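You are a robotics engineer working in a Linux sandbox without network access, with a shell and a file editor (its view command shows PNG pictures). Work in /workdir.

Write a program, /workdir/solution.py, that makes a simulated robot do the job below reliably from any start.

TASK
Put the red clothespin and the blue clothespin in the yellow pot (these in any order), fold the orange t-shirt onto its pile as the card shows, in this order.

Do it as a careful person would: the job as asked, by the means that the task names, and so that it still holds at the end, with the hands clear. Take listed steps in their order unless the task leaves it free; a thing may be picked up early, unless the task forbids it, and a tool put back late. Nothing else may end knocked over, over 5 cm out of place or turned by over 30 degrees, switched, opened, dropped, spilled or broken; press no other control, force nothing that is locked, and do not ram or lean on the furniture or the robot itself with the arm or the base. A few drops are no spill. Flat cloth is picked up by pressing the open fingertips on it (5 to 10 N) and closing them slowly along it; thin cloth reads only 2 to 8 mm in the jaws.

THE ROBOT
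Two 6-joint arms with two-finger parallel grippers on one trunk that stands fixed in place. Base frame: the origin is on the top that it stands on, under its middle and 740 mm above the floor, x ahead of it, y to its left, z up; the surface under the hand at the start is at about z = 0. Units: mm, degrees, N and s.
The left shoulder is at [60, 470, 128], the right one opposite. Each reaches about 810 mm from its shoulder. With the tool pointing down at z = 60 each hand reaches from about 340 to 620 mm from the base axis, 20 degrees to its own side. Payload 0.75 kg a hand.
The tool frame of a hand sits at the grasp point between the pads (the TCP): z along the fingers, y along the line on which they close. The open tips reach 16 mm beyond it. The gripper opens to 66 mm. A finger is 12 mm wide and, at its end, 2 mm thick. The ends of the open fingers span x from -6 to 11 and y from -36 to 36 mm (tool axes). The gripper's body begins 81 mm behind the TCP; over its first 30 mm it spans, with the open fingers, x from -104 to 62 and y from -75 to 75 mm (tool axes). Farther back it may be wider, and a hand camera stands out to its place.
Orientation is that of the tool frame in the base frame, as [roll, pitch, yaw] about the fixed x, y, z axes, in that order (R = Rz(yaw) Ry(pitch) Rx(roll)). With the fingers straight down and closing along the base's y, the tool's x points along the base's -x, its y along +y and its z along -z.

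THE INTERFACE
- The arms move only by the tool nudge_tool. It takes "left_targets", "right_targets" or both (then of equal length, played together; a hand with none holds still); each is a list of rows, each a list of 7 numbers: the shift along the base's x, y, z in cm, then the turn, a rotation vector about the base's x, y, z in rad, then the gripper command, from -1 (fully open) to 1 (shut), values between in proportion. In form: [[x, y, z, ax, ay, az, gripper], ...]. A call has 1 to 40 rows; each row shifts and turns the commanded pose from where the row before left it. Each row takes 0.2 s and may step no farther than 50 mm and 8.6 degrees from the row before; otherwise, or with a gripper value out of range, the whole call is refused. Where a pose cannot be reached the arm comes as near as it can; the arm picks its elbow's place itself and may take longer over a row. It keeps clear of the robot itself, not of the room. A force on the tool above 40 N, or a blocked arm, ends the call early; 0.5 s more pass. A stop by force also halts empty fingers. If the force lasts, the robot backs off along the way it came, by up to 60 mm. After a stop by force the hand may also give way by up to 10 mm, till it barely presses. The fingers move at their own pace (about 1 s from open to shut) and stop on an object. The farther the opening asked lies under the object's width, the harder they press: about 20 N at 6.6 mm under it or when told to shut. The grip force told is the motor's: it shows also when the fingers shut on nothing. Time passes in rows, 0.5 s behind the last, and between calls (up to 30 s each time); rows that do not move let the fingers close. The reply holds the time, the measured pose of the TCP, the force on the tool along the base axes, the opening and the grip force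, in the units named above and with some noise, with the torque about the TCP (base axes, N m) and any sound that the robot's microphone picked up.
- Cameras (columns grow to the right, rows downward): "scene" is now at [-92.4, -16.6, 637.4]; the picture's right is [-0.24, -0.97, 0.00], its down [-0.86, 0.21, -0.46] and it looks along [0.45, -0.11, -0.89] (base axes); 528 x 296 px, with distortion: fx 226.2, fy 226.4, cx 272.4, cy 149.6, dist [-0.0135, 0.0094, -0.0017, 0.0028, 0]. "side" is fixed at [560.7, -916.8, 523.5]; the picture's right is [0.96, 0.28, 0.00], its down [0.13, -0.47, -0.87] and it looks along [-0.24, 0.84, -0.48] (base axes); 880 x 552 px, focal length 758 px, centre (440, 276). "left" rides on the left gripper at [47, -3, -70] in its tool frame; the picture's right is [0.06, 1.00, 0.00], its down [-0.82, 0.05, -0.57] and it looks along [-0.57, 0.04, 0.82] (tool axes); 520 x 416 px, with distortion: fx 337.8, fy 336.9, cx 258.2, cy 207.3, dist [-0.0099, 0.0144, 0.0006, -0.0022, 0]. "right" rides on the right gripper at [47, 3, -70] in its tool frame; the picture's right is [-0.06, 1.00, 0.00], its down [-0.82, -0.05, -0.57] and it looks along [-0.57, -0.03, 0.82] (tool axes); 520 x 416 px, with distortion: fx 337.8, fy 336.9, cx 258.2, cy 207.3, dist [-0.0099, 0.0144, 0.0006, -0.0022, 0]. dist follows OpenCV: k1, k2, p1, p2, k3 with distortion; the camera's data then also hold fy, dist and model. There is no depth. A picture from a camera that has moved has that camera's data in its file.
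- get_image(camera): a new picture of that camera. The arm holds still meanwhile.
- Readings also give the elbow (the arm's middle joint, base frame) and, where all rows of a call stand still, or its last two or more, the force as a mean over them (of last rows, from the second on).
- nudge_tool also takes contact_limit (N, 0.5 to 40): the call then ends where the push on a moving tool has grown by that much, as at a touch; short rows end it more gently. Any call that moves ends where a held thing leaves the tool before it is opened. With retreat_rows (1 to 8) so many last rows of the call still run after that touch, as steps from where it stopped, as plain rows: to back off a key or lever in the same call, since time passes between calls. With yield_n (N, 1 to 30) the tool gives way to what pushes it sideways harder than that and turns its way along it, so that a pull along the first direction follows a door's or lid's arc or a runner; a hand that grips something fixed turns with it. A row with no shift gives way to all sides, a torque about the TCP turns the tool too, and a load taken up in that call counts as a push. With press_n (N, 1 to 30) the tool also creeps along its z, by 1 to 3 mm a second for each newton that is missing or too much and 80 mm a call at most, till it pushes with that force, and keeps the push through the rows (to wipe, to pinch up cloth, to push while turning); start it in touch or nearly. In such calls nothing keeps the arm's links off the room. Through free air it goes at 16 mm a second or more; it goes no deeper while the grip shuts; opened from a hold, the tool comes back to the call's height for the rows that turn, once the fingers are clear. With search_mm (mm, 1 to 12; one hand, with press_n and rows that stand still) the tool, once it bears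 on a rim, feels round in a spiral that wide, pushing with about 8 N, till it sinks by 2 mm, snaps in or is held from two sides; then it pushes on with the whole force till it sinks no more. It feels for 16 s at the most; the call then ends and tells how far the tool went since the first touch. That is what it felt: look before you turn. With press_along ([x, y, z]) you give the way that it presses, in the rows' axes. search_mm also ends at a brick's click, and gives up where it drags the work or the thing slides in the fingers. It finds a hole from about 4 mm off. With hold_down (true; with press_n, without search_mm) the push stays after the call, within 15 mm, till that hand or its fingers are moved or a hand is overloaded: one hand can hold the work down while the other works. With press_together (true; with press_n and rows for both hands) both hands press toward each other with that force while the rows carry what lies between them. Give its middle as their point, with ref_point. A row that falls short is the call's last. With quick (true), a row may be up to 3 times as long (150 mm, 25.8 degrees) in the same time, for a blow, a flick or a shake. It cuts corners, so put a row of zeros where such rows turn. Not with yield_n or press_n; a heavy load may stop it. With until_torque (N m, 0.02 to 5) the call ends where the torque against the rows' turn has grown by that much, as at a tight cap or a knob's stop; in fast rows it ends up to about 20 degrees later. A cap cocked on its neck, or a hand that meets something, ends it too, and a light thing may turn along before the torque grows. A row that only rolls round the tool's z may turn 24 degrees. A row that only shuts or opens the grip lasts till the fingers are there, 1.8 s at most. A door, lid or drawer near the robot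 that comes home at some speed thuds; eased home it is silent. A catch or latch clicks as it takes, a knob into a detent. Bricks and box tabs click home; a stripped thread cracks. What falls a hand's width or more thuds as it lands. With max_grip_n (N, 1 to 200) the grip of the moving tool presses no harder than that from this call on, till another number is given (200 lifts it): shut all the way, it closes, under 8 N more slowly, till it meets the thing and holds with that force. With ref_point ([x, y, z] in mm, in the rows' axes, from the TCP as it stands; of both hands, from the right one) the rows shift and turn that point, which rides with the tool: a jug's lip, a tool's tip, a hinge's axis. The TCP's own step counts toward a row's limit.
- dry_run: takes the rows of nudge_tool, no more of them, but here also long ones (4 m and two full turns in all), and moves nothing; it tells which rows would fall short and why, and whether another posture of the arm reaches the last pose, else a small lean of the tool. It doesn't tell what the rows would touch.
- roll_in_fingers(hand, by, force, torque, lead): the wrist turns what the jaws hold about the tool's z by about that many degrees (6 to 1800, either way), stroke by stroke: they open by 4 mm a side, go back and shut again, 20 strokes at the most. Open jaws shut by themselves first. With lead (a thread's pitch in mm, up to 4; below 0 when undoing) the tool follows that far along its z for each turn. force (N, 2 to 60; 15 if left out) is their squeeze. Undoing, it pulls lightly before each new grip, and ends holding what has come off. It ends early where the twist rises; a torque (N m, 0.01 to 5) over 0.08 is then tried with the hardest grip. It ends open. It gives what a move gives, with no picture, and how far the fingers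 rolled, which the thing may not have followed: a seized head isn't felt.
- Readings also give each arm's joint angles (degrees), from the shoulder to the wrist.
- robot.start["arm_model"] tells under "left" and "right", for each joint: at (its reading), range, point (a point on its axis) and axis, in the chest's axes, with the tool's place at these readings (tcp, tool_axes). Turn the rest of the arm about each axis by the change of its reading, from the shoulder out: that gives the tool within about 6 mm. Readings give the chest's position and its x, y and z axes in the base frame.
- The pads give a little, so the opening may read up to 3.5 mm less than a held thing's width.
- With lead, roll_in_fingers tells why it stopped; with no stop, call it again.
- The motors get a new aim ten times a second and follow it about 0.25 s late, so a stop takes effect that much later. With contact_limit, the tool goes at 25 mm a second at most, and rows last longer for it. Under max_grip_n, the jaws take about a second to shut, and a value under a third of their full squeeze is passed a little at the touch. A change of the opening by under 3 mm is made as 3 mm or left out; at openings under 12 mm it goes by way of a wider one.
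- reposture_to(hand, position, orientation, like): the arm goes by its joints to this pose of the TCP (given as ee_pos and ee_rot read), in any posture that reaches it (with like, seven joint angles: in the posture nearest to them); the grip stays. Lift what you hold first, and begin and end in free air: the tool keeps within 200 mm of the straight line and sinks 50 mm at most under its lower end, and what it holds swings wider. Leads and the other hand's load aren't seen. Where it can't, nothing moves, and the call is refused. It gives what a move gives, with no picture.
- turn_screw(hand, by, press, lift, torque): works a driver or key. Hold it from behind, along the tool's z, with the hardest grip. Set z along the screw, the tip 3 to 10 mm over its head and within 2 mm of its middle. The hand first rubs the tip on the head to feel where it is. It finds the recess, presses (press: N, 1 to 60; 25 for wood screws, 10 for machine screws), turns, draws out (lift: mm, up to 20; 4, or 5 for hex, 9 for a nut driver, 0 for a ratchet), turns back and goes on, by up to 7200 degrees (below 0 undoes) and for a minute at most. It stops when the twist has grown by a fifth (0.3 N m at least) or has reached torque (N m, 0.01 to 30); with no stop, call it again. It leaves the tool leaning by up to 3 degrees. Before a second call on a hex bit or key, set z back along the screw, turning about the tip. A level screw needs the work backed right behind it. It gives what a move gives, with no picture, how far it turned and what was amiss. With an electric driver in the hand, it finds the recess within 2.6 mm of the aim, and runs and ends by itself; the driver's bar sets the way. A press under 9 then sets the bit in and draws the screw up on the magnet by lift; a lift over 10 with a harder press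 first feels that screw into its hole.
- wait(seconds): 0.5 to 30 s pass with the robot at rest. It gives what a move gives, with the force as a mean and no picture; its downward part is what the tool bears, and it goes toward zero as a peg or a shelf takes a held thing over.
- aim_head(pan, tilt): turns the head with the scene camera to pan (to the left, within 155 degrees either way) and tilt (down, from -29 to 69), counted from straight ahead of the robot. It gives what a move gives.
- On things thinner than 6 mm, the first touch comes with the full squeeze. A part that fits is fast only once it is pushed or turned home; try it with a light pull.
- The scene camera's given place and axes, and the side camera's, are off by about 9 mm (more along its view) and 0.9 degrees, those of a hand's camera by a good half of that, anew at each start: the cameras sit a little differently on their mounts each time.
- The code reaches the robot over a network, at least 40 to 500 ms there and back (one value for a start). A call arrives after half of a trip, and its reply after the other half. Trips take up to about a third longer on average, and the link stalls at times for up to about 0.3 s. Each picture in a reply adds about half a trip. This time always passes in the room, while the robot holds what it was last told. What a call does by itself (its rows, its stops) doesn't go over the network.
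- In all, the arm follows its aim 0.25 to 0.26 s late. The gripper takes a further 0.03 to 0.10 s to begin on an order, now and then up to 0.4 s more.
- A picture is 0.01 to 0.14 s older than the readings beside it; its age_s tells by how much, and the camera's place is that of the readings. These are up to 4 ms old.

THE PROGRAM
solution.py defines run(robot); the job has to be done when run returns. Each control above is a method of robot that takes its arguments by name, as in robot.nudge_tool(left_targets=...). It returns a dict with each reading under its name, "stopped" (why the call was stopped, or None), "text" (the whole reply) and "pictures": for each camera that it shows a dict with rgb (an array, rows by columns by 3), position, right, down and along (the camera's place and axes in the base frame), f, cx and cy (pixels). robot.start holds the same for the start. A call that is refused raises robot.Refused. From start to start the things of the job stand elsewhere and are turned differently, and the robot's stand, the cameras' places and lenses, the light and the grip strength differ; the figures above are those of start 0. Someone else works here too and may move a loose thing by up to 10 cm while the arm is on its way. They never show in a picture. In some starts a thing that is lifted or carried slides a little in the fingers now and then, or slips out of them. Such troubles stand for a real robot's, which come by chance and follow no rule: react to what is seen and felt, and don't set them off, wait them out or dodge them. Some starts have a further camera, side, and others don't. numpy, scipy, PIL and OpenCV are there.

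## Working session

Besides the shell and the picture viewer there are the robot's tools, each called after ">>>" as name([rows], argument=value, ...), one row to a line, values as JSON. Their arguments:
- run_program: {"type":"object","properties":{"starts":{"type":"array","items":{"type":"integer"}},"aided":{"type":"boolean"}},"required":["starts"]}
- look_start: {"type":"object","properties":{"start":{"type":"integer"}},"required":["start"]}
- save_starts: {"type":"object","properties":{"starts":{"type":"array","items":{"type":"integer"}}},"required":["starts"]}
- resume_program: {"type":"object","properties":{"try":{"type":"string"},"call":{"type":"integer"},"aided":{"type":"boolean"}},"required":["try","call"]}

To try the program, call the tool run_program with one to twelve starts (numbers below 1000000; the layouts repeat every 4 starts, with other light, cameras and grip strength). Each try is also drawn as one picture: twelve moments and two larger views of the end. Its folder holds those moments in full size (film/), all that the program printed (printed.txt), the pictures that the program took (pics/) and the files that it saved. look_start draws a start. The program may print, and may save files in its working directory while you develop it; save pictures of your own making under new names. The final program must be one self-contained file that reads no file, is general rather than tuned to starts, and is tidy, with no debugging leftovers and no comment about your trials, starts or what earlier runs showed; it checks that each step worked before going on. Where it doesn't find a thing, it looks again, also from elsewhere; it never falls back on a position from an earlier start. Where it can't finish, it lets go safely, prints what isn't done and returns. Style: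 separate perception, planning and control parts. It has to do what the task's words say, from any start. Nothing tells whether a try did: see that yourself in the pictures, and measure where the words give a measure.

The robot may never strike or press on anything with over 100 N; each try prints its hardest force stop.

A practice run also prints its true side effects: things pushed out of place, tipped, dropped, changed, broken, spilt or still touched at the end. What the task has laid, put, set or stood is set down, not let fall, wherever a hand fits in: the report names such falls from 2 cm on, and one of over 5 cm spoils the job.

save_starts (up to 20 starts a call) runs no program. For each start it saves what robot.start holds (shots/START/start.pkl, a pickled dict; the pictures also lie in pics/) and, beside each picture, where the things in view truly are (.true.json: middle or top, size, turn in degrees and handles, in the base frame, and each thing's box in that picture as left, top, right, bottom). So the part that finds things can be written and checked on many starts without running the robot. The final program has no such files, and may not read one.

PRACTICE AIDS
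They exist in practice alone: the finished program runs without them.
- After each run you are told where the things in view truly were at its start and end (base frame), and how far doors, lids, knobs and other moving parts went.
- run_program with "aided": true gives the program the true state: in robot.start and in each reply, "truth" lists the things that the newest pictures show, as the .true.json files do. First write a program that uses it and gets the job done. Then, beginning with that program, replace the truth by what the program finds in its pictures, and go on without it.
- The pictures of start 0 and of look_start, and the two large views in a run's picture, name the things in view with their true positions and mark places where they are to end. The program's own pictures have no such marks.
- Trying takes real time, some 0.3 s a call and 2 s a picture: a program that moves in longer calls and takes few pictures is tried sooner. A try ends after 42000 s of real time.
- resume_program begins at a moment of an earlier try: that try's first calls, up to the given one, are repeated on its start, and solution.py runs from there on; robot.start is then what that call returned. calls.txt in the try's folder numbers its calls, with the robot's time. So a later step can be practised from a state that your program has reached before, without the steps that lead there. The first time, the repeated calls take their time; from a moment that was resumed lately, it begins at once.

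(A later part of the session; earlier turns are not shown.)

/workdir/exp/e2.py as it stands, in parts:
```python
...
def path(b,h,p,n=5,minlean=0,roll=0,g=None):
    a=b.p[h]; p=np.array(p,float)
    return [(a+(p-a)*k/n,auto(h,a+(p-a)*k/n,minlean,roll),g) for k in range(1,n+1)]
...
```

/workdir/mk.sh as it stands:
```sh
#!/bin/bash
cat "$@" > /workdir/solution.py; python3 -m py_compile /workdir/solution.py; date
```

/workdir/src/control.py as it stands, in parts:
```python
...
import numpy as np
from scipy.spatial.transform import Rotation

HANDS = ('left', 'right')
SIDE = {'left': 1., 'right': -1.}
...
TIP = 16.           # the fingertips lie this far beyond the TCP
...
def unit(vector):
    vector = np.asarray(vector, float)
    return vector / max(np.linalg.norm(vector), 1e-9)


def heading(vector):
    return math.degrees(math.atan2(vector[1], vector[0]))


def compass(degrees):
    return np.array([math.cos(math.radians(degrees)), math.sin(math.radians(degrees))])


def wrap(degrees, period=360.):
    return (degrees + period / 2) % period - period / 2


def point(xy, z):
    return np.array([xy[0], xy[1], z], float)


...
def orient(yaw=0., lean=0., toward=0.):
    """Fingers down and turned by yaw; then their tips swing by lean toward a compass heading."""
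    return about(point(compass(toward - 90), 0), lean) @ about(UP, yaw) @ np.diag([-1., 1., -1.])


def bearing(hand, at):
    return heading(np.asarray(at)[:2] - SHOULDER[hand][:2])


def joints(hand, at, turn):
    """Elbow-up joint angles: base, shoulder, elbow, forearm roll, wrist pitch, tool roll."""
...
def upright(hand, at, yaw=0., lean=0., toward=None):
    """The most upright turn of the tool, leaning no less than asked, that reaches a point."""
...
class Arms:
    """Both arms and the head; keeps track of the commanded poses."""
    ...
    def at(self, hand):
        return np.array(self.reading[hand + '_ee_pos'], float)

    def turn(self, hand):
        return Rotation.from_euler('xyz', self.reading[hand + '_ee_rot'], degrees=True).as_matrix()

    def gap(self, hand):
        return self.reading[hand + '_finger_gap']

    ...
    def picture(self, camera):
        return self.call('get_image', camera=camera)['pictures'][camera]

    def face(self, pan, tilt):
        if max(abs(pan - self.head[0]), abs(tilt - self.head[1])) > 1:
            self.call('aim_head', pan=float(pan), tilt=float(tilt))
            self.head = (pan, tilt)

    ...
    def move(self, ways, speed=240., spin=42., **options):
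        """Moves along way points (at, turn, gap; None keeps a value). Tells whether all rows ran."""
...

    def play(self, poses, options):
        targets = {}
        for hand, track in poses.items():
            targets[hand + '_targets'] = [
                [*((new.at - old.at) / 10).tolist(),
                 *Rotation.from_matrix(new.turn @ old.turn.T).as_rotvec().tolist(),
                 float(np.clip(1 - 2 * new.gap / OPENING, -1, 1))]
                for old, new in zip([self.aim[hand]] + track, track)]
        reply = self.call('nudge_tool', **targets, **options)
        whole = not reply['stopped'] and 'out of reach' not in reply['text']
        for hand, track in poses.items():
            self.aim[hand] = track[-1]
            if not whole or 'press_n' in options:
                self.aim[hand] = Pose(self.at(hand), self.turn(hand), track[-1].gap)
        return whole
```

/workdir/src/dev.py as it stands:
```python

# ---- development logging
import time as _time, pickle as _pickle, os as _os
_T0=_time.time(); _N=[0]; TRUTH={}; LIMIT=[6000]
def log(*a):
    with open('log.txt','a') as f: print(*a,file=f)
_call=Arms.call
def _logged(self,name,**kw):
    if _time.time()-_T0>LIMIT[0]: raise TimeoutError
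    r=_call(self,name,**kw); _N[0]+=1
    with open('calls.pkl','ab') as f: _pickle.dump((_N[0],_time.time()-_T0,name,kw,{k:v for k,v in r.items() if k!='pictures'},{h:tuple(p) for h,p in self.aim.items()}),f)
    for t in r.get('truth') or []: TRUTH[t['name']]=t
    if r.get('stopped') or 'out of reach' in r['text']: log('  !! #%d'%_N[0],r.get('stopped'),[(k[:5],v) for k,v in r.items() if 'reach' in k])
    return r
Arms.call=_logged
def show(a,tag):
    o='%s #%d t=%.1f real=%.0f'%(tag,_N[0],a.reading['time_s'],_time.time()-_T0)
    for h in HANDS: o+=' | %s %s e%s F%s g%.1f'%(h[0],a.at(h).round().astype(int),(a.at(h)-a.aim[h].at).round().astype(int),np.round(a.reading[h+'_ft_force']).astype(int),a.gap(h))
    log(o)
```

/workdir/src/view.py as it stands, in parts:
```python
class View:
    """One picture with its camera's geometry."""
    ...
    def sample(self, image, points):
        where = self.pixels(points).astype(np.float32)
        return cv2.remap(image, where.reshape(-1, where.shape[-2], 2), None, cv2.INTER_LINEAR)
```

```bash
cd /workdir && cat > src/see.py <<'E'


CELL = 2.
CORNER = np.array([-80., -660.])
GRID = CORNER + CELL * np.stack(np.mgrid[:350, :660], -1)
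COLOURS = {'orange': (11, 35, .36), 'yellow': (37, 68, .4), 'red': (-20, 10, .36),
           'blue': (195, 245, .32), 'green': (80, 175, .09)}    # hue from, hue to, least saturation

Box = namedtuple('Box', 'middle axis length width')


def disc(radius):
    size = 2 * int(round(radius / CELL)) + 1
    return cv2.getStructuringElement(cv2.MORPH_ELLIPSE, (size, size))


def grown(mask, by):
    change = cv2.dilate if by > 0 else cv2.erode
    return change(mask.astype(np.uint8), disc(abs(by))) > 0


def patches(mask):
    """The connected parts of a mask, largest first."""
    count, labels, stats, _ = cv2.connectedComponentsWithStats(mask.astype(np.uint8))
    return [labels == 1 + index for index in np.argsort(-stats[1:count, cv2.CC_STAT_AREA])[:6]]


def area(mask):
    return mask.sum() * CELL ** 2


def box_round(points):
    corners = cv2.boxPoints(cv2.minAreaRect(np.asarray(points, np.float32)))
    long, short = sorted((corners[1] - corners[0], corners[2] - corners[1]), key=np.linalg.norm)[::-1]
    return Box(corners.mean(0), unit(long), np.linalg.norm(long) + CELL, np.linalg.norm(short) + CELL)


def table_white(view):
    """The colour of the bare top, by which a picture's cast is taken out."""
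    colours = view.sample(view.rgb, np.insert(GRID[70:240:2, 80:-80:2], 2, 0, -1)).reshape(-1, 3).astype(float)
    pale = colours[(np.ptp(colours, axis=1) < .3 * colours.max(1)) & (colours.min(1) > 60)]
    if len(pale) < 50:
        return np.full(3, 200.)
    return np.median(pale[pale.sum(1) >= np.median(pale.sum(1))], 0)


class Plan:
    """A picture redrawn from above, true to scale for things at one height."""

    def __init__(self, view, z, white=None):
        self.view = view
        white = table_white(view) if white is None else white
        self.rgb = view.sample((view.rgb / white).astype(np.float32), np.insert(GRID, 2, z, -1))
        hue, self.saturation, self.value = cv2.split(cv2.cvtColor(self.rgb, cv2.COLOR_RGB2HSV))
        self.hue = wrap(hue - 120) + 120

    def mask(self, colour):
        first, last, least = COLOURS[colour]
        return (self.hue > first) & (self.hue < last) & (self.saturation > least) & (self.value > .12)


def front_edge(plan):
    """How far ahead the top ends."""
    bare = (plan.saturation < .09) & (plan.value > .6)
    share = bare[:, abs(GRID[0, :, 1]) < 280].mean(1)
    rows = np.flatnonzero(GRID[:, 0, 0] > 380)[:-5]
    return float(GRID[rows[np.argmax([share[row - 5:row].mean() - share[row:row + 5].mean() for row in rows])], 0, 0])


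def find_pin(plan, colour, within):
    mask = plan.mask(colour) & within
    for patch in patches(grown(mask, 4)):
        if 350 < area(patch & mask) < 3200:
            points = GRID[patch & mask]
            axis = np.linalg.eigh(np.cov(points.T))[1][:, 1]
            along, across = ((points - points.mean(0)) @ way for way in (axis, turned(axis)))
            if 45 < np.ptp(along) < 110 and np.ptp(across) < 42:
                middle = points.mean(0) + axis * (along.min() + along.max()) / 2
                return Box(middle, axis, np.ptp(along), np.ptp(across))
    return None


def find_pot(plan, within):
    """The rim's outline; the plan is to be drawn at the rim's height."""
    for patch in patches(grown(grown(plan.mask('yellow') & within, 4), -4)):
        if area(patch) > 4000:
            return box_round(GRID[patch])
    return None


def find_fingertips(view, white, at, turn):
    """The pixel of the shut fingers' point, which stands dark against the top."""
    tip, root = view.pixels([at + TIP * turn[:, 2], at - 20 * turn[:, 2]])
    way = unit(tip - root)
    scale = np.linalg.norm(at - view.eye) / view.lens[0, 0]
    along, across = np.mgrid[-70:60, -60:61] / scale
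    pixels = (tip + along[..., None] * way + across[..., None] * turned(way)).astype(np.float32)
    light = cv2.remap((view.rgb / white).max(2).astype(np.float32), pixels, None, cv2.INTER_CUBIC)
    dark = light < .42
    count, labels = cv2.connectedComponents(dark.astype(np.uint8))
    if count < 2 or not dark[:10].any():
        return None
    finger = labels == np.bincount(labels[:10][dark[:10]]).argmax()
    last = np.flatnonzero(finger.any(1))[-1]
    widths = finger.sum(1)
    if not 25 < last < 125 or widths[last - 8] > 26:
        return None
    columns = np.nonzero(finger[last - 6:last + 1])[1]
    return pixels[last, int(round(columns.mean()))]


def fit_camera(picture, tips, pixels):
    """The shift and turn of the scene camera that put the fingertips where they were seen."""
    def camera(change):
        return change[:3], Rotation.from_rotvec(change[3:] / 1000).as_matrix()

    def misses(change):
        seen = (View(picture, *camera(change)).pixels(tips) - pixels).ravel()
        return np.r_[seen / np.sqrt(1 + np.abs(seen) / 2) / 1.2, change[:3] / 8, change[3:] / 14]

    change = least_squares(misses, np.zeros(6), diff_step=1e-3, x_scale=10).x
    return camera(change)
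E
python3 - <<'E'
s=open('/workdir/src/control.py').read()
s=s.replace("from scipy.spatial.transform","from scipy.optimize import least_squares\nfrom scipy.spatial.transform")
s=s.replace("def wrap(",'''def turned(vector):
    """A level direction, turned a quarter to the left."""
    return np.array([-vector[1], vector[0]])


def wrap(''')
s=s.replace('''    def play(self''','''    def settle(self, goals, within=3., tries=2):
        """Takes out what the soft joints leave between the hands and their goals."""
        for _ in range(tries):
            misses = {hand: np.asarray(goal) - self.at(hand) for hand, goal in goals.items()}
            ways = {hand: [(self.aim[hand].at + np.clip(miss, -20, 20), None, None)]
                    for hand, miss in misses.items() if np.abs(miss).max() > within}
            if not ways or not self.move(ways):
                return

    def play(self''')
open('/workdir/src/control.py','w').write(s)
E
cat > exp/e5.py <<'E'

def park(h): return (np.array([190,420*SIDE[h],300]),orient(-40*SIDE[h]),66)
def up(h,p,g=None,yaw=None,lean=0,toward=None): return (np.array(p,float),upright(h,np.array(p,float),-90*SIDE[h] if yaw is None else yaw,lean,toward),g)
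def run(robot):
    a=Arms(robot); a.face(0,60)
    a.move({h:[(a.at(h)*[1,1,0]+[0,0,230],None,None),park(h)] for h in HANDS},speed=350,spin=70); show(a,'park')
    p0=a.picture('scene'); v0=View(p0); white=table_white(v0); tips=[];px=[]
    for spot in ((170,330),(390,330),(400,170),(140,170)):
        ways={}
        for h in HANDS:
            p=np.array([spot[0],spot[1]*SIDE[h],85.]); t=heading(v0.eye-p)
            ways[h]=[(p+[0,0,70],orient(t+180,22,t),0),(p,None,None)]
        a.move(ways,speed=350,spin=70); show(a,'spot')
        v=View(a.picture('scene')); a.picture('side')
        for h in HANDS:
            q=find_fingertips(v,white,a.at(h),a.turn(h)); log('  tip',h,q)
            if q is not None: tips.append(a.at(h)+TIP*a.turn(h)[:,2]); px.append(q)
        a.move({h:[(a.aim[h].at+[0,0,70],None,None)] for h in HANDS},speed=350)
    cam=fit_camera(p0,np.array(tips),np.array(px)); log('cam',cam[0].round(1),(View(p0,*cam).pixels(tips)-px).round(1).tolist())
    a.move({h:[park(h)] for h in HANDS},speed=350,spin=70)
    h='right'
    for k,colour in enumerate(('blue','red')):
        v=View(a.picture('scene'),*cam); edge=front_edge(Plan(v,0)); on=(GRID[...,0]<edge)&(GRID[...,0]>0)&(abs(GRID[...,1])<590)
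        pin=find_pin(Plan(v,10),colour,on); pot=find_pot(Plan(v,34),on); log(colour,edge,pin,TRUTH[colour+' clothespin']['centre'],pot,TRUTH['pot']['centre'])
        b=bearing(h,pin.middle); yaw=b+wrap(heading(pin.axis)-b,180); fwd=compass(yaw)
        p=point(pin.middle-fwd*22,62)
        a.move({h:[(p+[0,0,70],orient(yaw),46),(p,None,None)]},speed=300,spin=60); show(a,'hover')
        hv=View(a.picture(h)); near=find_pin(Plan(hv,13),colour,on); log('  hand',near,TRUTH[colour+' clothespin']['centre'])
        near=near or pin
        yaw=b+wrap(heading(near.axis)-b,180); e=a.at(h)-a.aim[h].at; g=point(near.middle,21)
        a.move({h:[(g+[0,0,25]-e,orient(yaw),46)]}); a.settle({h:g+[0,0,25]},2,1); a.move({h:[(a.aim[h].at-[0,0,25],None,None)]},speed=100); a.settle({h:g},3,1); show(a,'down'); a.picture(h)
        a.move({h:[(None,None,0)]},max_grip_n=14); show(a,'grip'); z=a.at(h)[2]
        pyaw=yaw+wrap(heading(pot.axis)-yaw,90); q=point(pot.middle+turned(compass(pyaw))*(15,-15)[k],90)
        a.move({h:[(a.aim[h].at+[0,0,75],None,None),(q,orient(pyaw),None)]}); a.settle({h:q},2,1); show(a,'over'); a.picture(h); a.picture('scene')
        q=point(q,z+7); a.move({h:[(a.aim[h].at*[1,1,0]+[0,0,z+14],None,None)]},speed=120); a.settle({h:q},2,2); show(a,'in'); a.picture(h)
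        a.move({h:[(None,None,a.gap(h)+9),(a.aim[h].at+[0,0,80],None,None),park(h)]},max_grip_n=200); show(a,'out')
    a.picture('scene'); a.picture('side')
    h='left'; c=np.array(TRUTH['folded green t-shirt']['centre'])
    a.move({h:[up(h,c+[-110,0,230],66,0)]}); a.picture(h)
    a.move({h:[up(h,c+[0,-40,150],66,180-20)]},spin=70); a.picture(h)
    a.move({h:[park(h)]},spin=70)
E
./mk.sh src/control.py src/view.py src/see.py src/dev.py exp/e5.py; cat > tmp/t.py <<'E'
import sys; sys.path.insert(0,'/workdir'); from rd import *
exec(open('src/control.py').read()+open('src/view.py').read()+open('src/see.py').read())
import time
for s in range(12):
    fs=sorted(glob.glob(f'runs/006_start{s}/pics/*scene.png')); v=View(pic(fs[-1])); t=time.time()
    edge=front_edge(Plan(v,0)); on=(GRID[...,0]<edge)&(GRID[...,0]>0)&(abs(GRID[...,1])<590)
    f=lambda b: b and (b.middle.round().tolist(),round(wrap(heading(b.axis),180)),round(b.length),round(b.width))
    print(s,edge,[f(find_pin(Plan(v,10),c,on)) for c in ('red','blue')],f(find_pot(Plan(v,34),on)),round(time.time()-t,2))
for h in HANDS:
  for spot in ((170,330),(390,330),(400,170),(140,170)):
    p=np.array([spot[0],spot[1]*SIDE[h],85.]); t=heading(v.eye-p); print(joints(h,p,orient(t+180,22,t)).round())
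E
python3 tmp/t.py
```

```text
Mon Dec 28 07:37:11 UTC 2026
0 526.0 [([390.0, -378.0], -16, 80, 19), ([385.0, -324.0], 0, 78, 20)] ([271.0, -311.0], -70, 137, 89) 0.13
1 524.0 [([403.0, -373.0], -14, 82, 18), ([382.0, -317.0], -2, 80, 21)] ([278.0, -360.0], -76, 148, 83) 0.11
2 494.0 [([381.0, -356.0], 8, 78, 24), ([366.0, -298.0], -8, 70, 16)] ([230.0, -339.0], -9, 127, 122) 0.11
3 472.0 [([336.0, -375.0], 11, 78, 25), ([327.0, -290.0], -16, 74, 18)] ([170.0, -304.0], -8, 126, 123) 0.1
4 520.0 [([389.0, -382.0], -16, 79, 19), ([385.0, -329.0], -2, 78, 21)] ([252.0, -319.0], -79, 129, 124) 0.1
5 522.0 [([415.0, -410.0], -16, 82, 22), ([389.0, -350.0], -1, 82, 21)] ([248.0, -402.0], -18, 139, 129) 0.09
6 538.0 [([414.0, -346.0], 6, 81, 25), ([398.0, -287.0], -8, 79, 19)] ([257.0, -328.0], -9, 131, 122) 0.09
7 462.0 [([331.0, -366.0], 10, 76, 24), ([315.0, -293.0], -9, 71, 15)] ([165.0, -297.0], -8, 122, 119) 0.09
8 526.0 [([392.0, -391.0], -16, 78, 18), ([387.0, -338.0], -1, 78, 20)] ([252.0, -328.0], -79, 130, 126) 0.09
9 516.0 [([410.0, -388.0], -15, 76, 18), ([385.0, -331.0], -2, 78, 20)] ([249.0, -380.0], -19, 136, 121) 0.09
10 494.0 [([380.0, -365.0], 8, 74, 23), ([364.0, -307.0], -9, 71, 17)] ([227.0, -347.0], -9, 127, 123) 0.09
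11 476.0 [([343.0, -354.0], 11, 79, 25), ([331.0, -272.0], -10, 81, 20)] ([177.0, -286.0], -7, 124, 121) 0.09
[-27. -27. 148.  24.  66.  69.]
[-14.  15. 101.  17.  79.  43.]
[-34.  31.  75.  17.  88.  50.]
[-61.  -4. 127.  26.  57.  84.]
[ 27. -27. 148. -24.  66. -69.]
[ 14.  15. 101. -17.  79. -43.]
[ 34.  31.  75. -17.  88. -50.]
[ 61.  -4. 127. -26.  57. -84.]
```

```bash
cd /workdir && ls -la . src exp sim runs && cat mk.sh
```

```text
.:
total 88
drwxr-xr-x 12 agent agent  4096 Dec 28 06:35 .
drwxr-xr-x 22 root  root   4096 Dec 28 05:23 ..
drwxr-xr-x  2 agent agent  4096 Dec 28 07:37 __pycache__
drwxr-xr-x  2 agent agent  4096 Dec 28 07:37 exp
drwxr-xr-x  6 agent agent  4096 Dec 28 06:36 loc
-rw-r--r--  1 agent agent   768 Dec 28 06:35 loc.py
-rwxr-xr-x  1 agent agent    94 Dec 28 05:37 mk.sh
-rw-r--r--  1 agent agent   781 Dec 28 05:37 mont.py
drwxr-xr-x  2 agent agent  4096 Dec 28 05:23 pics
-rw-r--r--  1 agent agent   935 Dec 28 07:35 rd.py
drwxr-xr-x 32 agent agent  4096 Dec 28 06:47 runs
drwxr-xr-x 22 agent agent  4096 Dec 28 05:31 shots
drwxr-xr-x  2 agent agent  4096 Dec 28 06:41 sim
-rw-r--r--  1 agent agent 18852 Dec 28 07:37 solution.py
drwxr-xr-x  2 agent agent  4096 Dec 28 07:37 src
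drwxr-xr-x  3 agent agent  4096 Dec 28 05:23 start0
drwxr-xr-x  2 agent agent  4096 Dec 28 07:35 tmp

exp:
total 32
drwxr-xr-x  2 agent agent 4096 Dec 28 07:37 .
drwxr-xr-x 12 agent agent 4096 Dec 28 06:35 ..
-rw-r--r--  1 agent agent  943 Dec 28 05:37 e1.py
-rw-r--r--  1 agent agent 3941 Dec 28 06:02 e2.py
-rw-r--r--  1 agent agent 3903 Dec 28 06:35 e3.py
-rw-r--r--  1 agent agent 8007 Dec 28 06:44 e4.py
-rw-r--r--  1 agent agent 3143 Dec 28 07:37 e5.py

runs:
total 128
drwxr-xr-x 32 agent agent 4096 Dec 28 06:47 .
drwxr-xr-x 12 agent agent 4096 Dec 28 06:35 ..
drwxr-xr-x  3 agent agent 4096 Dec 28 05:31 002_start1
drwxr-xr-x  4 agent agent 4096 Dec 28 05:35 003_start0
drwxr-xr-x  4 agent agent 4096 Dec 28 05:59 004_start0
drwxr-xr-x  4 agent agent 4096 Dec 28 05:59 004_start1
drwxr-xr-x  4 agent agent 4096 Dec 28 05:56 004_start2
drwxr-xr-x  4 agent agent 4096 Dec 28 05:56 004_start3
drwxr-xr-x  4 agent agent 4096 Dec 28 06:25 005_start0
drwxr-xr-x  4 agent agent 4096 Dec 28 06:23 005_start1
drwxr-xr-x  4 agent agent 4096 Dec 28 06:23 005_start10
drwxr-xr-x  4 agent agent 4096 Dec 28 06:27 005_start11
drwxr-xr-x  4 agent agent 4096 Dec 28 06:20 005_start2
drwxr-xr-x  4 agent agent 4096 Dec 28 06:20 005_start3
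drwxr-xr-x  4 agent agent 4096 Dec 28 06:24 005_start4
drwxr-xr-x  4 agent agent 4096 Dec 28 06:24 005_start5
drwxr-xr-x  4 agent agent 4096 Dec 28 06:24 005_start6
drwxr-xr-x  4 agent agent 4096 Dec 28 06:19 005_start7
drwxr-xr-x  4 agent agent 4096 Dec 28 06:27 005_start8
drwxr-xr-x  4 agent agent 4096 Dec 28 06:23 005_start9
drwxr-xr-x  4 agent agent 4096 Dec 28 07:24 006_start0
drwxr-xr-x  4 agent agent 4096 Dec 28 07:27 006_start1
drwxr-xr-x  4 agent agent 4096 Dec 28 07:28 006_start10
drwxr-xr-x  4 agent agent 4096 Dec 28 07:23 006_start11
drwxr-xr-x  4 agent agent 4096 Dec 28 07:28 006_start2
drwxr-xr-x  4 agent agent 4096 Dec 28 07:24 006_start3
drwxr-xr-x  4 agent agent 4096 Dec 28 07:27 006_start4
drwxr-xr-x  4 agent agent 4096 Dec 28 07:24 006_start5
drwxr-xr-x  4 agent agent 4096 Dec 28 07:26 006_start6
drwxr-xr-x  4 agent agent 4096 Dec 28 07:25 006_start7
drwxr-xr-x  4 agent agent 4096 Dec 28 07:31 006_start8
drwxr-xr-x  4 agent agent 4096 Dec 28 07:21 006_start9

sim:
total 56
drwxr-xr-x  2 agent agent  4096 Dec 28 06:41 .
drwxr-xr-x 12 agent agent  4096 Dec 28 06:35 ..
-rw-r--r--  1 agent agent 10798 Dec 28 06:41 cloth.py
-rw-r--r--  1 agent agent 12202 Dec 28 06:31 jit.py
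-rw-r--r--  1 agent agent  2322 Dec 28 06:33 mesh.py
-rw-r--r--  1 agent agent  3660 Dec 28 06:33 render.py
-rw-r--r--  1 agent agent 13774 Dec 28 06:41 robot.py

src:
total 40
drwxr-xr-x  2 agent agent 4096 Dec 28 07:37 .
drwxr-xr-x 12 agent agent 4096 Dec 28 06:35 ..
-rw-r--r--  1 agent agent 7885 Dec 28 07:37 control.py
-rw-r--r--  1 agent agent 1020 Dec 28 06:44 dev.py
-rw-r--r--  1 agent agent 5596 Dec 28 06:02 lib0.py
-rw-r--r--  1 agent agent 5054 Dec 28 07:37 see.py
-rw-r--r--  1 agent agent 1750 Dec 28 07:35 view.py
#!/bin/bash
cat "$@" > /workdir/solution.py; python3 -m py_compile /workdir/solution.py; date
```

```bash
cd /workdir && cat src/control.py src/view.py
```

```text
import math
from collections import namedtuple

import cv2
import numpy as np
from scipy.optimize import least_squares
from scipy.spatial.transform import Rotation

HANDS = ('left', 'right')
SIDE = {'left': 1., 'right': -1.}
OTHER = {'left': 'right', 'right': 'left'}
SHOULDER = {hand: np.array([60., 470. * SIDE[hand], 128.]) for hand in HANDS}
UPPER_ARM, FOREARM, WRIST_TO_TCP = 306., 300., 200.
TIP = 16.           # the fingertips lie this far beyond the TCP
OPENING = 66.
ROW_TIME = 0.2
UP = np.array([0., 0., 1.])

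Pose = namedtuple('Pose', 'at turn gap')


def unit(vector):
    vector = np.asarray(vector, float)
    return vector / max(np.linalg.norm(vector), 1e-9)


def heading(vector):
    return math.degrees(math.atan2(vector[1], vector[0]))


def compass(degrees):
    return np.array([math.cos(math.radians(degrees)), math.sin(math.radians(degrees))])


def turned(vector):
    """A level direction, turned a quarter to the left."""
    return np.array([-vector[1], vector[0]])


def wrap(degrees, period=360.):
    return (degrees + period / 2) % period - period / 2


def point(xy, z):
    return np.array([xy[0], xy[1], z], float)


def about(axis, degrees):
    return Rotation.from_rotvec(unit(axis) * math.radians(degrees)).as_matrix()


def orient(yaw=0., lean=0., toward=0.):
    """Fingers down and turned by yaw; then their tips swing by lean toward a compass heading."""
    return about(point(compass(toward - 90), 0), lean) @ about(UP, yaw) @ np.diag([-1., 1., -1.])


def bearing(hand, at):
    return heading(np.asarray(at)[:2] - SHOULDER[hand][:2])


def joints(hand, at, turn):
    """Elbow-up joint angles: base, shoulder, elbow, forearm roll, wrist pitch, tool roll."""
    wrist = at - WRIST_TO_TCP * turn[:, 2] - SHOULDER[hand]
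    span = np.linalg.norm(wrist)
    if not 150 < span < UPPER_ARM + FOREARM - 4:
        return None
    line = math.atan2(math.hypot(*wrist[:2]), wrist[2])
    upper = line - math.acos((UPPER_ARM ** 2 + span ** 2 - FOREARM ** 2) / (2 * UPPER_ARM * span))
    fore = line + math.acos((FOREARM ** 2 + span ** 2 - UPPER_ARM ** 2) / (2 * FOREARM * span))
    base = heading(wrist)
    along = point(compass(base) * math.sin(fore), math.cos(fore))
    across = point(compass(base + 90), 0)
    tool = turn[:, 2]
    pitch_axis = unit(np.cross(along, tool))
    shoulder = math.degrees(upper) - 11.3
    return np.array([base, shoulder, math.degrees(fore) - shoulder,
                     heading((tool @ np.cross(across, along), -tool @ across)),
                     math.degrees(math.acos(np.clip(along @ tool, -1, 1))),
                     heading((pitch_axis @ turn[:, 1], -pitch_axis @ turn[:, 0]))])


def slack(hand, at, turn):
    """Degrees left before a joint's end, a straight elbow or a straight wrist."""
    angles = joints(hand, np.asarray(at, float), turn)
    if angles is None:
        return -90.
    _, shoulder, elbow, roll, pitch, spin = angles
    return min(70 - shoulder, shoulder + 100, elbow - 26, 170 - elbow, 160 - abs(roll),
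               pitch - 14, 125 - pitch, 172 - abs(spin))


def upright(hand, at, yaw=0., lean=0., toward=None):
    """The most upright turn of the tool, leaning no less than asked, that reaches a point."""
    toward = bearing(hand, at) if toward is None else toward
    turns = [orient(yaw, tilt, toward) for tilt in np.arange(lean, 120., 2.)]
    for turn in turns:
        if slack(hand, at, turn) > 5:
            return turn
    return max(turns, key=lambda turn: slack(hand, at, turn))


class Trouble(Exception):
    """A step that did not work."""


class Arms:
    """Both arms and the head; keeps track of the commanded poses."""

    def __init__(self, robot):
        self.robot = robot
        self.reading = robot.start
        self.head = tuple(robot.start['head pan, tilt'])
        self.aim = {}
        for hand in HANDS:
            self.aim[hand] = Pose(self.at(hand), self.turn(hand), OPENING if self.gap(hand) > 55 else 0.)

    def at(self, hand):
        return np.array(self.reading[hand + '_ee_pos'], float)

    def turn(self, hand):
        return Rotation.from_euler('xyz', self.reading[hand + '_ee_rot'], degrees=True).as_matrix()

    def gap(self, hand):
        return self.reading[hand + '_finger_gap']

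    def call(self, name, **arguments):
        reply = getattr(self.robot, name)(**arguments)
        if 'left_ee_pos' in reply:
            self.reading = reply
        return reply

    def picture(self, camera):
        return self.call('get_image', camera=camera)['pictures'][camera]

    def face(self, pan, tilt):
        if max(abs(pan - self.head[0]), abs(tilt - self.head[1])) > 1:
            self.call('aim_head', pan=float(pan), tilt=float(tilt))
            self.head = (pan, tilt)

    def sample(self, ways, speed, spin):
        """Cuts way points into poses one row apart; the hands reach their way points together."""
        last = {hand: self.aim[hand] for hand in ways}
        poses = {hand: [] for hand in ways}
        for index in range(max(map(len, ways.values()))):
            legs, rows = {}, 1
            for hand, way in ways.items():
                goal = way[index] if index < len(way) else (None,) * 3
                goal = Pose(*(old if new is None else new for old, new in zip(last[hand], goal)))
                shift = np.asarray(goal.at, float) - last[hand].at
                twist = Rotation.from_matrix(goal.turn @ last[hand].turn.T).as_rotvec()
                legs[hand] = shift, twist, goal.gap
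                rows = max(rows, math.ceil(np.linalg.norm(shift) / (speed * ROW_TIME) - 1e-3),
                           math.ceil(math.degrees(np.linalg.norm(twist)) / (spin * ROW_TIME) - 1e-3))
            for hand, (shift, twist, gap) in legs.items():
                start = last[hand]
                for part in np.arange(1, rows + 1) / rows:
                    turn = Rotation.from_rotvec(twist * part).as_matrix() @ start.turn
                    poses[hand].append(Pose(start.at + shift * part, turn, gap))
                last[hand] = poses[hand][-1]
        return poses

    def move(self, ways, speed=240., spin=42., **options):
        """Moves along way points (at, turn, gap; None keeps a value). Tells whether all rows ran."""
        if speed > 245 or spin > 42.5:
            options['quick'] = True
        poses = self.sample(ways, speed, spin)
        for first in range(0, len(next(iter(poses.values()))), 40):
            if not self.play({hand: track[first:first + 40] for hand, track in poses.items()}, options):
                return False
        return True

    def settle(self, goals, within=3., tries=2):
        """Takes out what the soft joints leave between the hands and their goals."""
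        for _ in range(tries):
            misses = {hand: np.asarray(goal) - self.at(hand) for hand, goal in goals.items()}
            ways = {hand: [(self.aim[hand].at + np.clip(miss, -20, 20), None, None)]
                    for hand, miss in misses.items() if np.abs(miss).max() > within}
            if not ways or not self.move(ways):
                return

    def play(self, poses, options):
        targets = {}
        for hand, track in poses.items():
            targets[hand + '_targets'] = [
                [*((new.at - old.at) / 10).tolist(),
                 *Rotation.from_matrix(new.turn @ old.turn.T).as_rotvec().tolist(),
                 float(np.clip(1 - 2 * new.gap / OPENING, -1, 1))]
                for old, new in zip([self.aim[hand]] + track, track)]
        reply = self.call('nudge_tool', **targets, **options)
        whole = not reply['stopped'] and 'out of reach' not in reply['text']
        for hand, track in poses.items():
            self.aim[hand] = track[-1]
            if not whole or 'press_n' in options:
                self.aim[hand] = Pose(self.at(hand), self.turn(hand), track[-1].gap)
        return whole


class View:
    """One picture with its camera's geometry."""

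    def __init__(self, picture, shift=(0., 0., 0.), twist=np.eye(3)):
        self.rgb = np.asarray(picture['rgb'])
        self.eye = np.asarray(picture['position'], float) + shift
        self.axes = twist @ np.column_stack([picture[name] for name in ('right', 'down', 'along')])
        self.lens = np.array([[picture['f'], 0, picture['cx']],
                              [0, picture.get('fy', picture['f']), picture['cy']], [0, 0, 1.]])
        self.dist = np.asarray(picture.get('dist', np.zeros(5)), float)

    def pixels(self, points):
        local = (np.asarray(points, float) - self.eye) @ self.axes
        x, y = np.moveaxis(np.clip(local[..., :2] / np.maximum(local[..., 2:], 1e-3), -2.5, 2.5), -1, 0)
        k1, k2, p1, p2, k3 = self.dist
        r2 = x * x + y * y
        radial = 1 + r2 * (k1 + r2 * (k2 + r2 * k3))
        bent = np.stack([x * radial + 2 * p1 * x * y + p2 * (r2 + 2 * x * x),
                         y * radial + p1 * (r2 + 2 * y * y) + 2 * p2 * x * y], -1)
        return bent * np.diag(self.lens)[:2] + self.lens[:2, 2]

    def rays(self, pixels):
        flat = cv2.undistortPoints(np.asarray(pixels, float).reshape(-1, 1, 2), self.lens, self.dist)[:, 0]
        return np.column_stack([flat, np.ones(len(flat))]) @ self.axes.T

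    def ground(self, pixels, z):
        """Where the rays of these pixels meet the height z."""
        rays = self.rays(pixels)
        return (self.eye + rays * ((z - self.eye[2]) / np.minimum(rays[:, 2:], -1e-3)))[:, :2]

    def sample(self, image, points):
        where = self.pixels(points).astype(np.float32)
        return cv2.remap(image, where.reshape(-1, where.shape[-2], 2), None, cv2.INTER_LINEAR)
```

```bash
cd /workdir && cat src/see.py src/dev.py exp/e5.py
```

```text
CELL = 2.
CORNER = np.array([-80., -660.])
GRID = CORNER + CELL * np.stack(np.mgrid[:350, :660], -1)
COLOURS = {'orange': (11, 35, .36), 'yellow': (37, 68, .4), 'red': (-20, 10, .36),
           'blue': (195, 245, .32), 'green': (80, 175, .09)}    # hue from, hue to, least saturation

Box = namedtuple('Box', 'middle axis length width')


def disc(radius):
    size = 2 * int(round(radius / CELL)) + 1
    return cv2.getStructuringElement(cv2.MORPH_ELLIPSE, (size, size))


def grown(mask, by):
    change = cv2.dilate if by > 0 else cv2.erode
    return change(mask.astype(np.uint8), disc(abs(by))) > 0


def patches(mask):
    """The connected parts of a mask, largest first."""
    count, labels, stats, _ = cv2.connectedComponentsWithStats(mask.astype(np.uint8))
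    return [labels == 1 + index for index in np.argsort(-stats[1:count, cv2.CC_STAT_AREA])[:6]]


def area(mask):
    return mask.sum() * CELL ** 2


def box_round(points):
    corners = cv2.boxPoints(cv2.minAreaRect(np.asarray(points, np.float32)))
    long, short = sorted((corners[1] - corners[0], corners[2] - corners[1]), key=np.linalg.norm)[::-1]
    return Box(corners.mean(0), unit(long), np.linalg.norm(long) + CELL, np.linalg.norm(short) + CELL)


def table_white(view):
    """The colour of the bare top, by which a picture's cast is taken out."""
    colours = view.sample(view.rgb, np.insert(GRID[70:240:2, 80:-80:2], 2, 0, -1)).reshape(-1, 3).astype(float)
    pale = colours[(np.ptp(colours, axis=1) < .3 * colours.max(1)) & (colours.min(1) > 60)]
    if len(pale) < 50:
        return np.full(3, 200.)
    return np.median(pale[pale.sum(1) >= np.median(pale.sum(1))], 0)


class Plan:
    """A picture redrawn from above, true to scale for things at one height."""

    def __init__(self, view, z, white=None):
        self.view = view
        white = table_white(view) if white is None else white
        self.rgb = view.sample((view.rgb / white).astype(np.float32), np.insert(GRID, 2, z, -1))
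        hue, self.saturation, self.value = cv2.split(cv2.cvtColor(self.rgb, cv2.COLOR_RGB2HSV))
        self.hue = wrap(hue - 120) + 120

    def mask(self, colour):
        first, last, least = COLOURS[colour]
        return (self.hue > first) & (self.hue < last) & (self.saturation > least) & (self.value > .12)


def front_edge(plan):
    """How far ahead the top ends."""
    bare = (plan.saturation < .09) & (plan.value > .6)
    share = bare[:, abs(GRID[0, :, 1]) < 280].mean(1)
    rows = np.flatnonzero(GRID[:, 0, 0] > 380)[:-5]
    return float(GRID[rows[np.argmax([share[row - 5:row].mean() - share[row:row + 5].mean() for row in rows])], 0, 0])


def find_pin(plan, colour, within):
    mask = plan.mask(colour) & within
    for patch in patches(grown(mask, 4)):
        if 350 < area(patch & mask) < 3200:
            points = GRID[patch & mask]
            axis = np.linalg.eigh(np.cov(points.T))[1][:, 1]
            along, across = ((points - points.mean(0)) @ way for way in (axis, turned(axis)))
            if 45 < np.ptp(along) < 110 and np.ptp(across) < 42:
                middle = points.mean(0) + axis * (along.min() + along.max()) / 2
                return Box(middle, axis, np.ptp(along), np.ptp(across))
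    return None


def find_pot(plan, within):
    """The rim's outline; the plan is to be drawn at the rim's height."""
    for patch in patches(grown(grown(plan.mask('yellow') & within, 4), -4)):
        if area(patch) > 4000:
            return box_round(GRID[patch])
    return None


def find_fingertips(view, white, at, turn):
    """The pixel of the shut fingers' point, which stands dark against the top."""
    tip, root = view.pixels([at + TIP * turn[:, 2], at - 20 * turn[:, 2]])
    way = unit(tip - root)
    scale = np.linalg.norm(at - view.eye) / view.lens[0, 0]
    along, across = np.mgrid[-70:60, -60:61] / scale
    pixels = (tip + along[..., None] * way + across[..., None] * turned(way)).astype(np.float32)
    light = cv2.remap((view.rgb / white).max(2).astype(np.float32), pixels, None, cv2.INTER_CUBIC)
    dark = light < .42
    count, labels = cv2.connectedComponents(dark.astype(np.uint8))
    if count < 2 or not dark[:10].any():
        return None
    finger = labels == np.bincount(labels[:10][dark[:10]]).argmax()
    last = np.flatnonzero(finger.any(1))[-1]
    widths = finger.sum(1)
    if not 25 < last < 125 or widths[last - 8] > 26:
        return None
    columns = np.nonzero(finger[last - 6:last + 1])[1]
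    return pixels[last, int(round(columns.mean()))]


def fit_camera(picture, tips, pixels):
    """The shift and turn of the scene camera that put the fingertips where they were seen."""
    def camera(change):
        return change[:3], Rotation.from_rotvec(change[3:] / 1000).as_matrix()

    def misses(change):
        seen = (View(picture, *camera(change)).pixels(tips) - pixels).ravel()
        return np.r_[seen / np.sqrt(1 + np.abs(seen) / 2) / 1.2, change[:3] / 8, change[3:] / 14]

    change = least_squares(misses, np.zeros(6), diff_step=1e-3, x_scale=10).x
    return camera(change)

# ---- development logging
import time as _time, pickle as _pickle, os as _os
_T0=_time.time(); _N=[0]; TRUTH={}; LIMIT=[6000]
def log(*a):
    with open('log.txt','a') as f: print(*a,file=f)
_call=Arms.call
def _logged(self,name,**kw):
    if _time.time()-_T0>LIMIT[0]: raise TimeoutError
    r=_call(self,name,**kw); _N[0]+=1
    with open('calls.pkl','ab') as f: _pickle.dump((_N[0],_time.time()-_T0,name,kw,{k:v for k,v in r.items() if k!='pictures'},{h:tuple(p) for h,p in self.aim.items()}),f)
    for t in r.get('truth') or []: TRUTH[t['name']]=t
    if r.get('stopped') or 'out of reach' in r['text']: log('  !! #%d'%_N[0],r.get('stopped'),[(k[:5],v) for k,v in r.items() if 'reach' in k])
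    return r
Arms.call=_logged
def show(a,tag):
    o='%s #%d t=%.1f real=%.0f'%(tag,_N[0],a.reading['time_s'],_time.time()-_T0)
    for h in HANDS: o+=' | %s %s e%s F%s g%.1f'%(h[0],a.at(h).round().astype(int),(a.at(h)-a.aim[h].at).round().astype(int),np.round(a.reading[h+'_ft_force']).astype(int),a.gap(h))
    log(o)

def park(h): return (np.array([190,420*SIDE[h],300]),orient(-40*SIDE[h]),66)
def up(h,p,g=None,yaw=None,lean=0,toward=None): return (np.array(p,float),upright(h,np.array(p,float),-90*SIDE[h] if yaw is None else yaw,lean,toward),g)
def run(robot):
    a=Arms(robot); a.face(0,60)
    a.move({h:[(a.at(h)*[1,1,0]+[0,0,230],None,None),park(h)] for h in HANDS},speed=350,spin=70); show(a,'park')
    p0=a.picture('scene'); v0=View(p0); white=table_white(v0); tips=[];px=[]
    for spot in ((170,330),(390,330),(400,170),(140,170)):
        ways={}
        for h in HANDS:
            p=np.array([spot[0],spot[1]*SIDE[h],85.]); t=heading(v0.eye-p)
            ways[h]=[(p+[0,0,70],orient(t+180,22,t),0),(p,None,None)]
        a.move(ways,speed=350,spin=70); show(a,'spot')
        v=View(a.picture('scene')); a.picture('side')
        for h in HANDS:
            q=find_fingertips(v,white,a.at(h),a.turn(h)); log('  tip',h,q)
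            if q is not None: tips.append(a.at(h)+TIP*a.turn(h)[:,2]); px.append(q)
        a.move({h:[(a.aim[h].at+[0,0,70],None,None)] for h in HANDS},speed=350)
    cam=fit_camera(p0,np.array(tips),np.array(px)); log('cam',cam[0].round(1),(View(p0,*cam).pixels(tips)-px).round(1).tolist())
    a.move({h:[park(h)] for h in HANDS},speed=350,spin=70)
    h='right'
    for k,colour in enumerate(('blue','red')):
        v=View(a.picture('scene'),*cam); edge=front_edge(Plan(v,0)); on=(GRID[...,0]<edge)&(GRID[...,0]>0)&(abs(GRID[...,1])<590)
        pin=find_pin(Plan(v,10),colour,on); pot=find_pot(Plan(v,34),on); log(colour,edge,pin,TRUTH[colour+' clothespin']['centre'],pot,TRUTH['pot']['centre'])
        b=bearing(h,pin.middle); yaw=b+wrap(heading(pin.axis)-b,180); fwd=compass(yaw)
        p=point(pin.middle-fwd*22,62)
        a.move({h:[(p+[0,0,70],orient(yaw),46),(p,None,None)]},speed=300,spin=60); show(a,'hover')
        hv=View(a.picture(h)); near=find_pin(Plan(hv,13),colour,on); log('  hand',near,TRUTH[colour+' clothespin']['centre'])
        near=near or pin
        yaw=b+wrap(heading(near.axis)-b,180); e=a.at(h)-a.aim[h].at; g=point(near.middle,21)
        a.move({h:[(g+[0,0,25]-e,orient(yaw),46)]}); a.settle({h:g+[0,0,25]},2,1); a.move({h:[(a.aim[h].at-[0,0,25],None,None)]},speed=100); a.settle({h:g},3,1); show(a,'down'); a.picture(h)
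        a.move({h:[(None,None,0)]},max_grip_n=14); show(a,'grip'); z=a.at(h)[2]
        pyaw=yaw+wrap(heading(pot.axis)-yaw,90); q=point(pot.middle+turned(compass(pyaw))*(15,-15)[k],90)
        a.move({h:[(a.aim[h].at+[0,0,75],None,None),(q,orient(pyaw),None)]}); a.settle({h:q},2,1); show(a,'over'); a.picture(h); a.picture('scene')
        q=point(q,z+7); a.move({h:[(a.aim[h].at*[1,1,0]+[0,0,z+14],None,None)]},speed=120); a.settle({h:q},2,2); show(a,'in'); a.picture(h)
        a.move({h:[(None,None,a.gap(h)+9),(a.aim[h].at+[0,0,80],None,None),park(h)]},max_grip_n=200); show(a,'out')
    a.picture('scene'); a.picture('side')
    h='left'; c=np.array(TRUTH['folded green t-shirt']['centre'])
    a.move({h:[up(h,c+[-110,0,230],66,0)]}); a.picture(h)
    a.move({h:[up(h,c+[0,-40,150],66,180-20)]},spin=70); a.picture(h)
    a.move({h:[park(h)]},spin=70)
```

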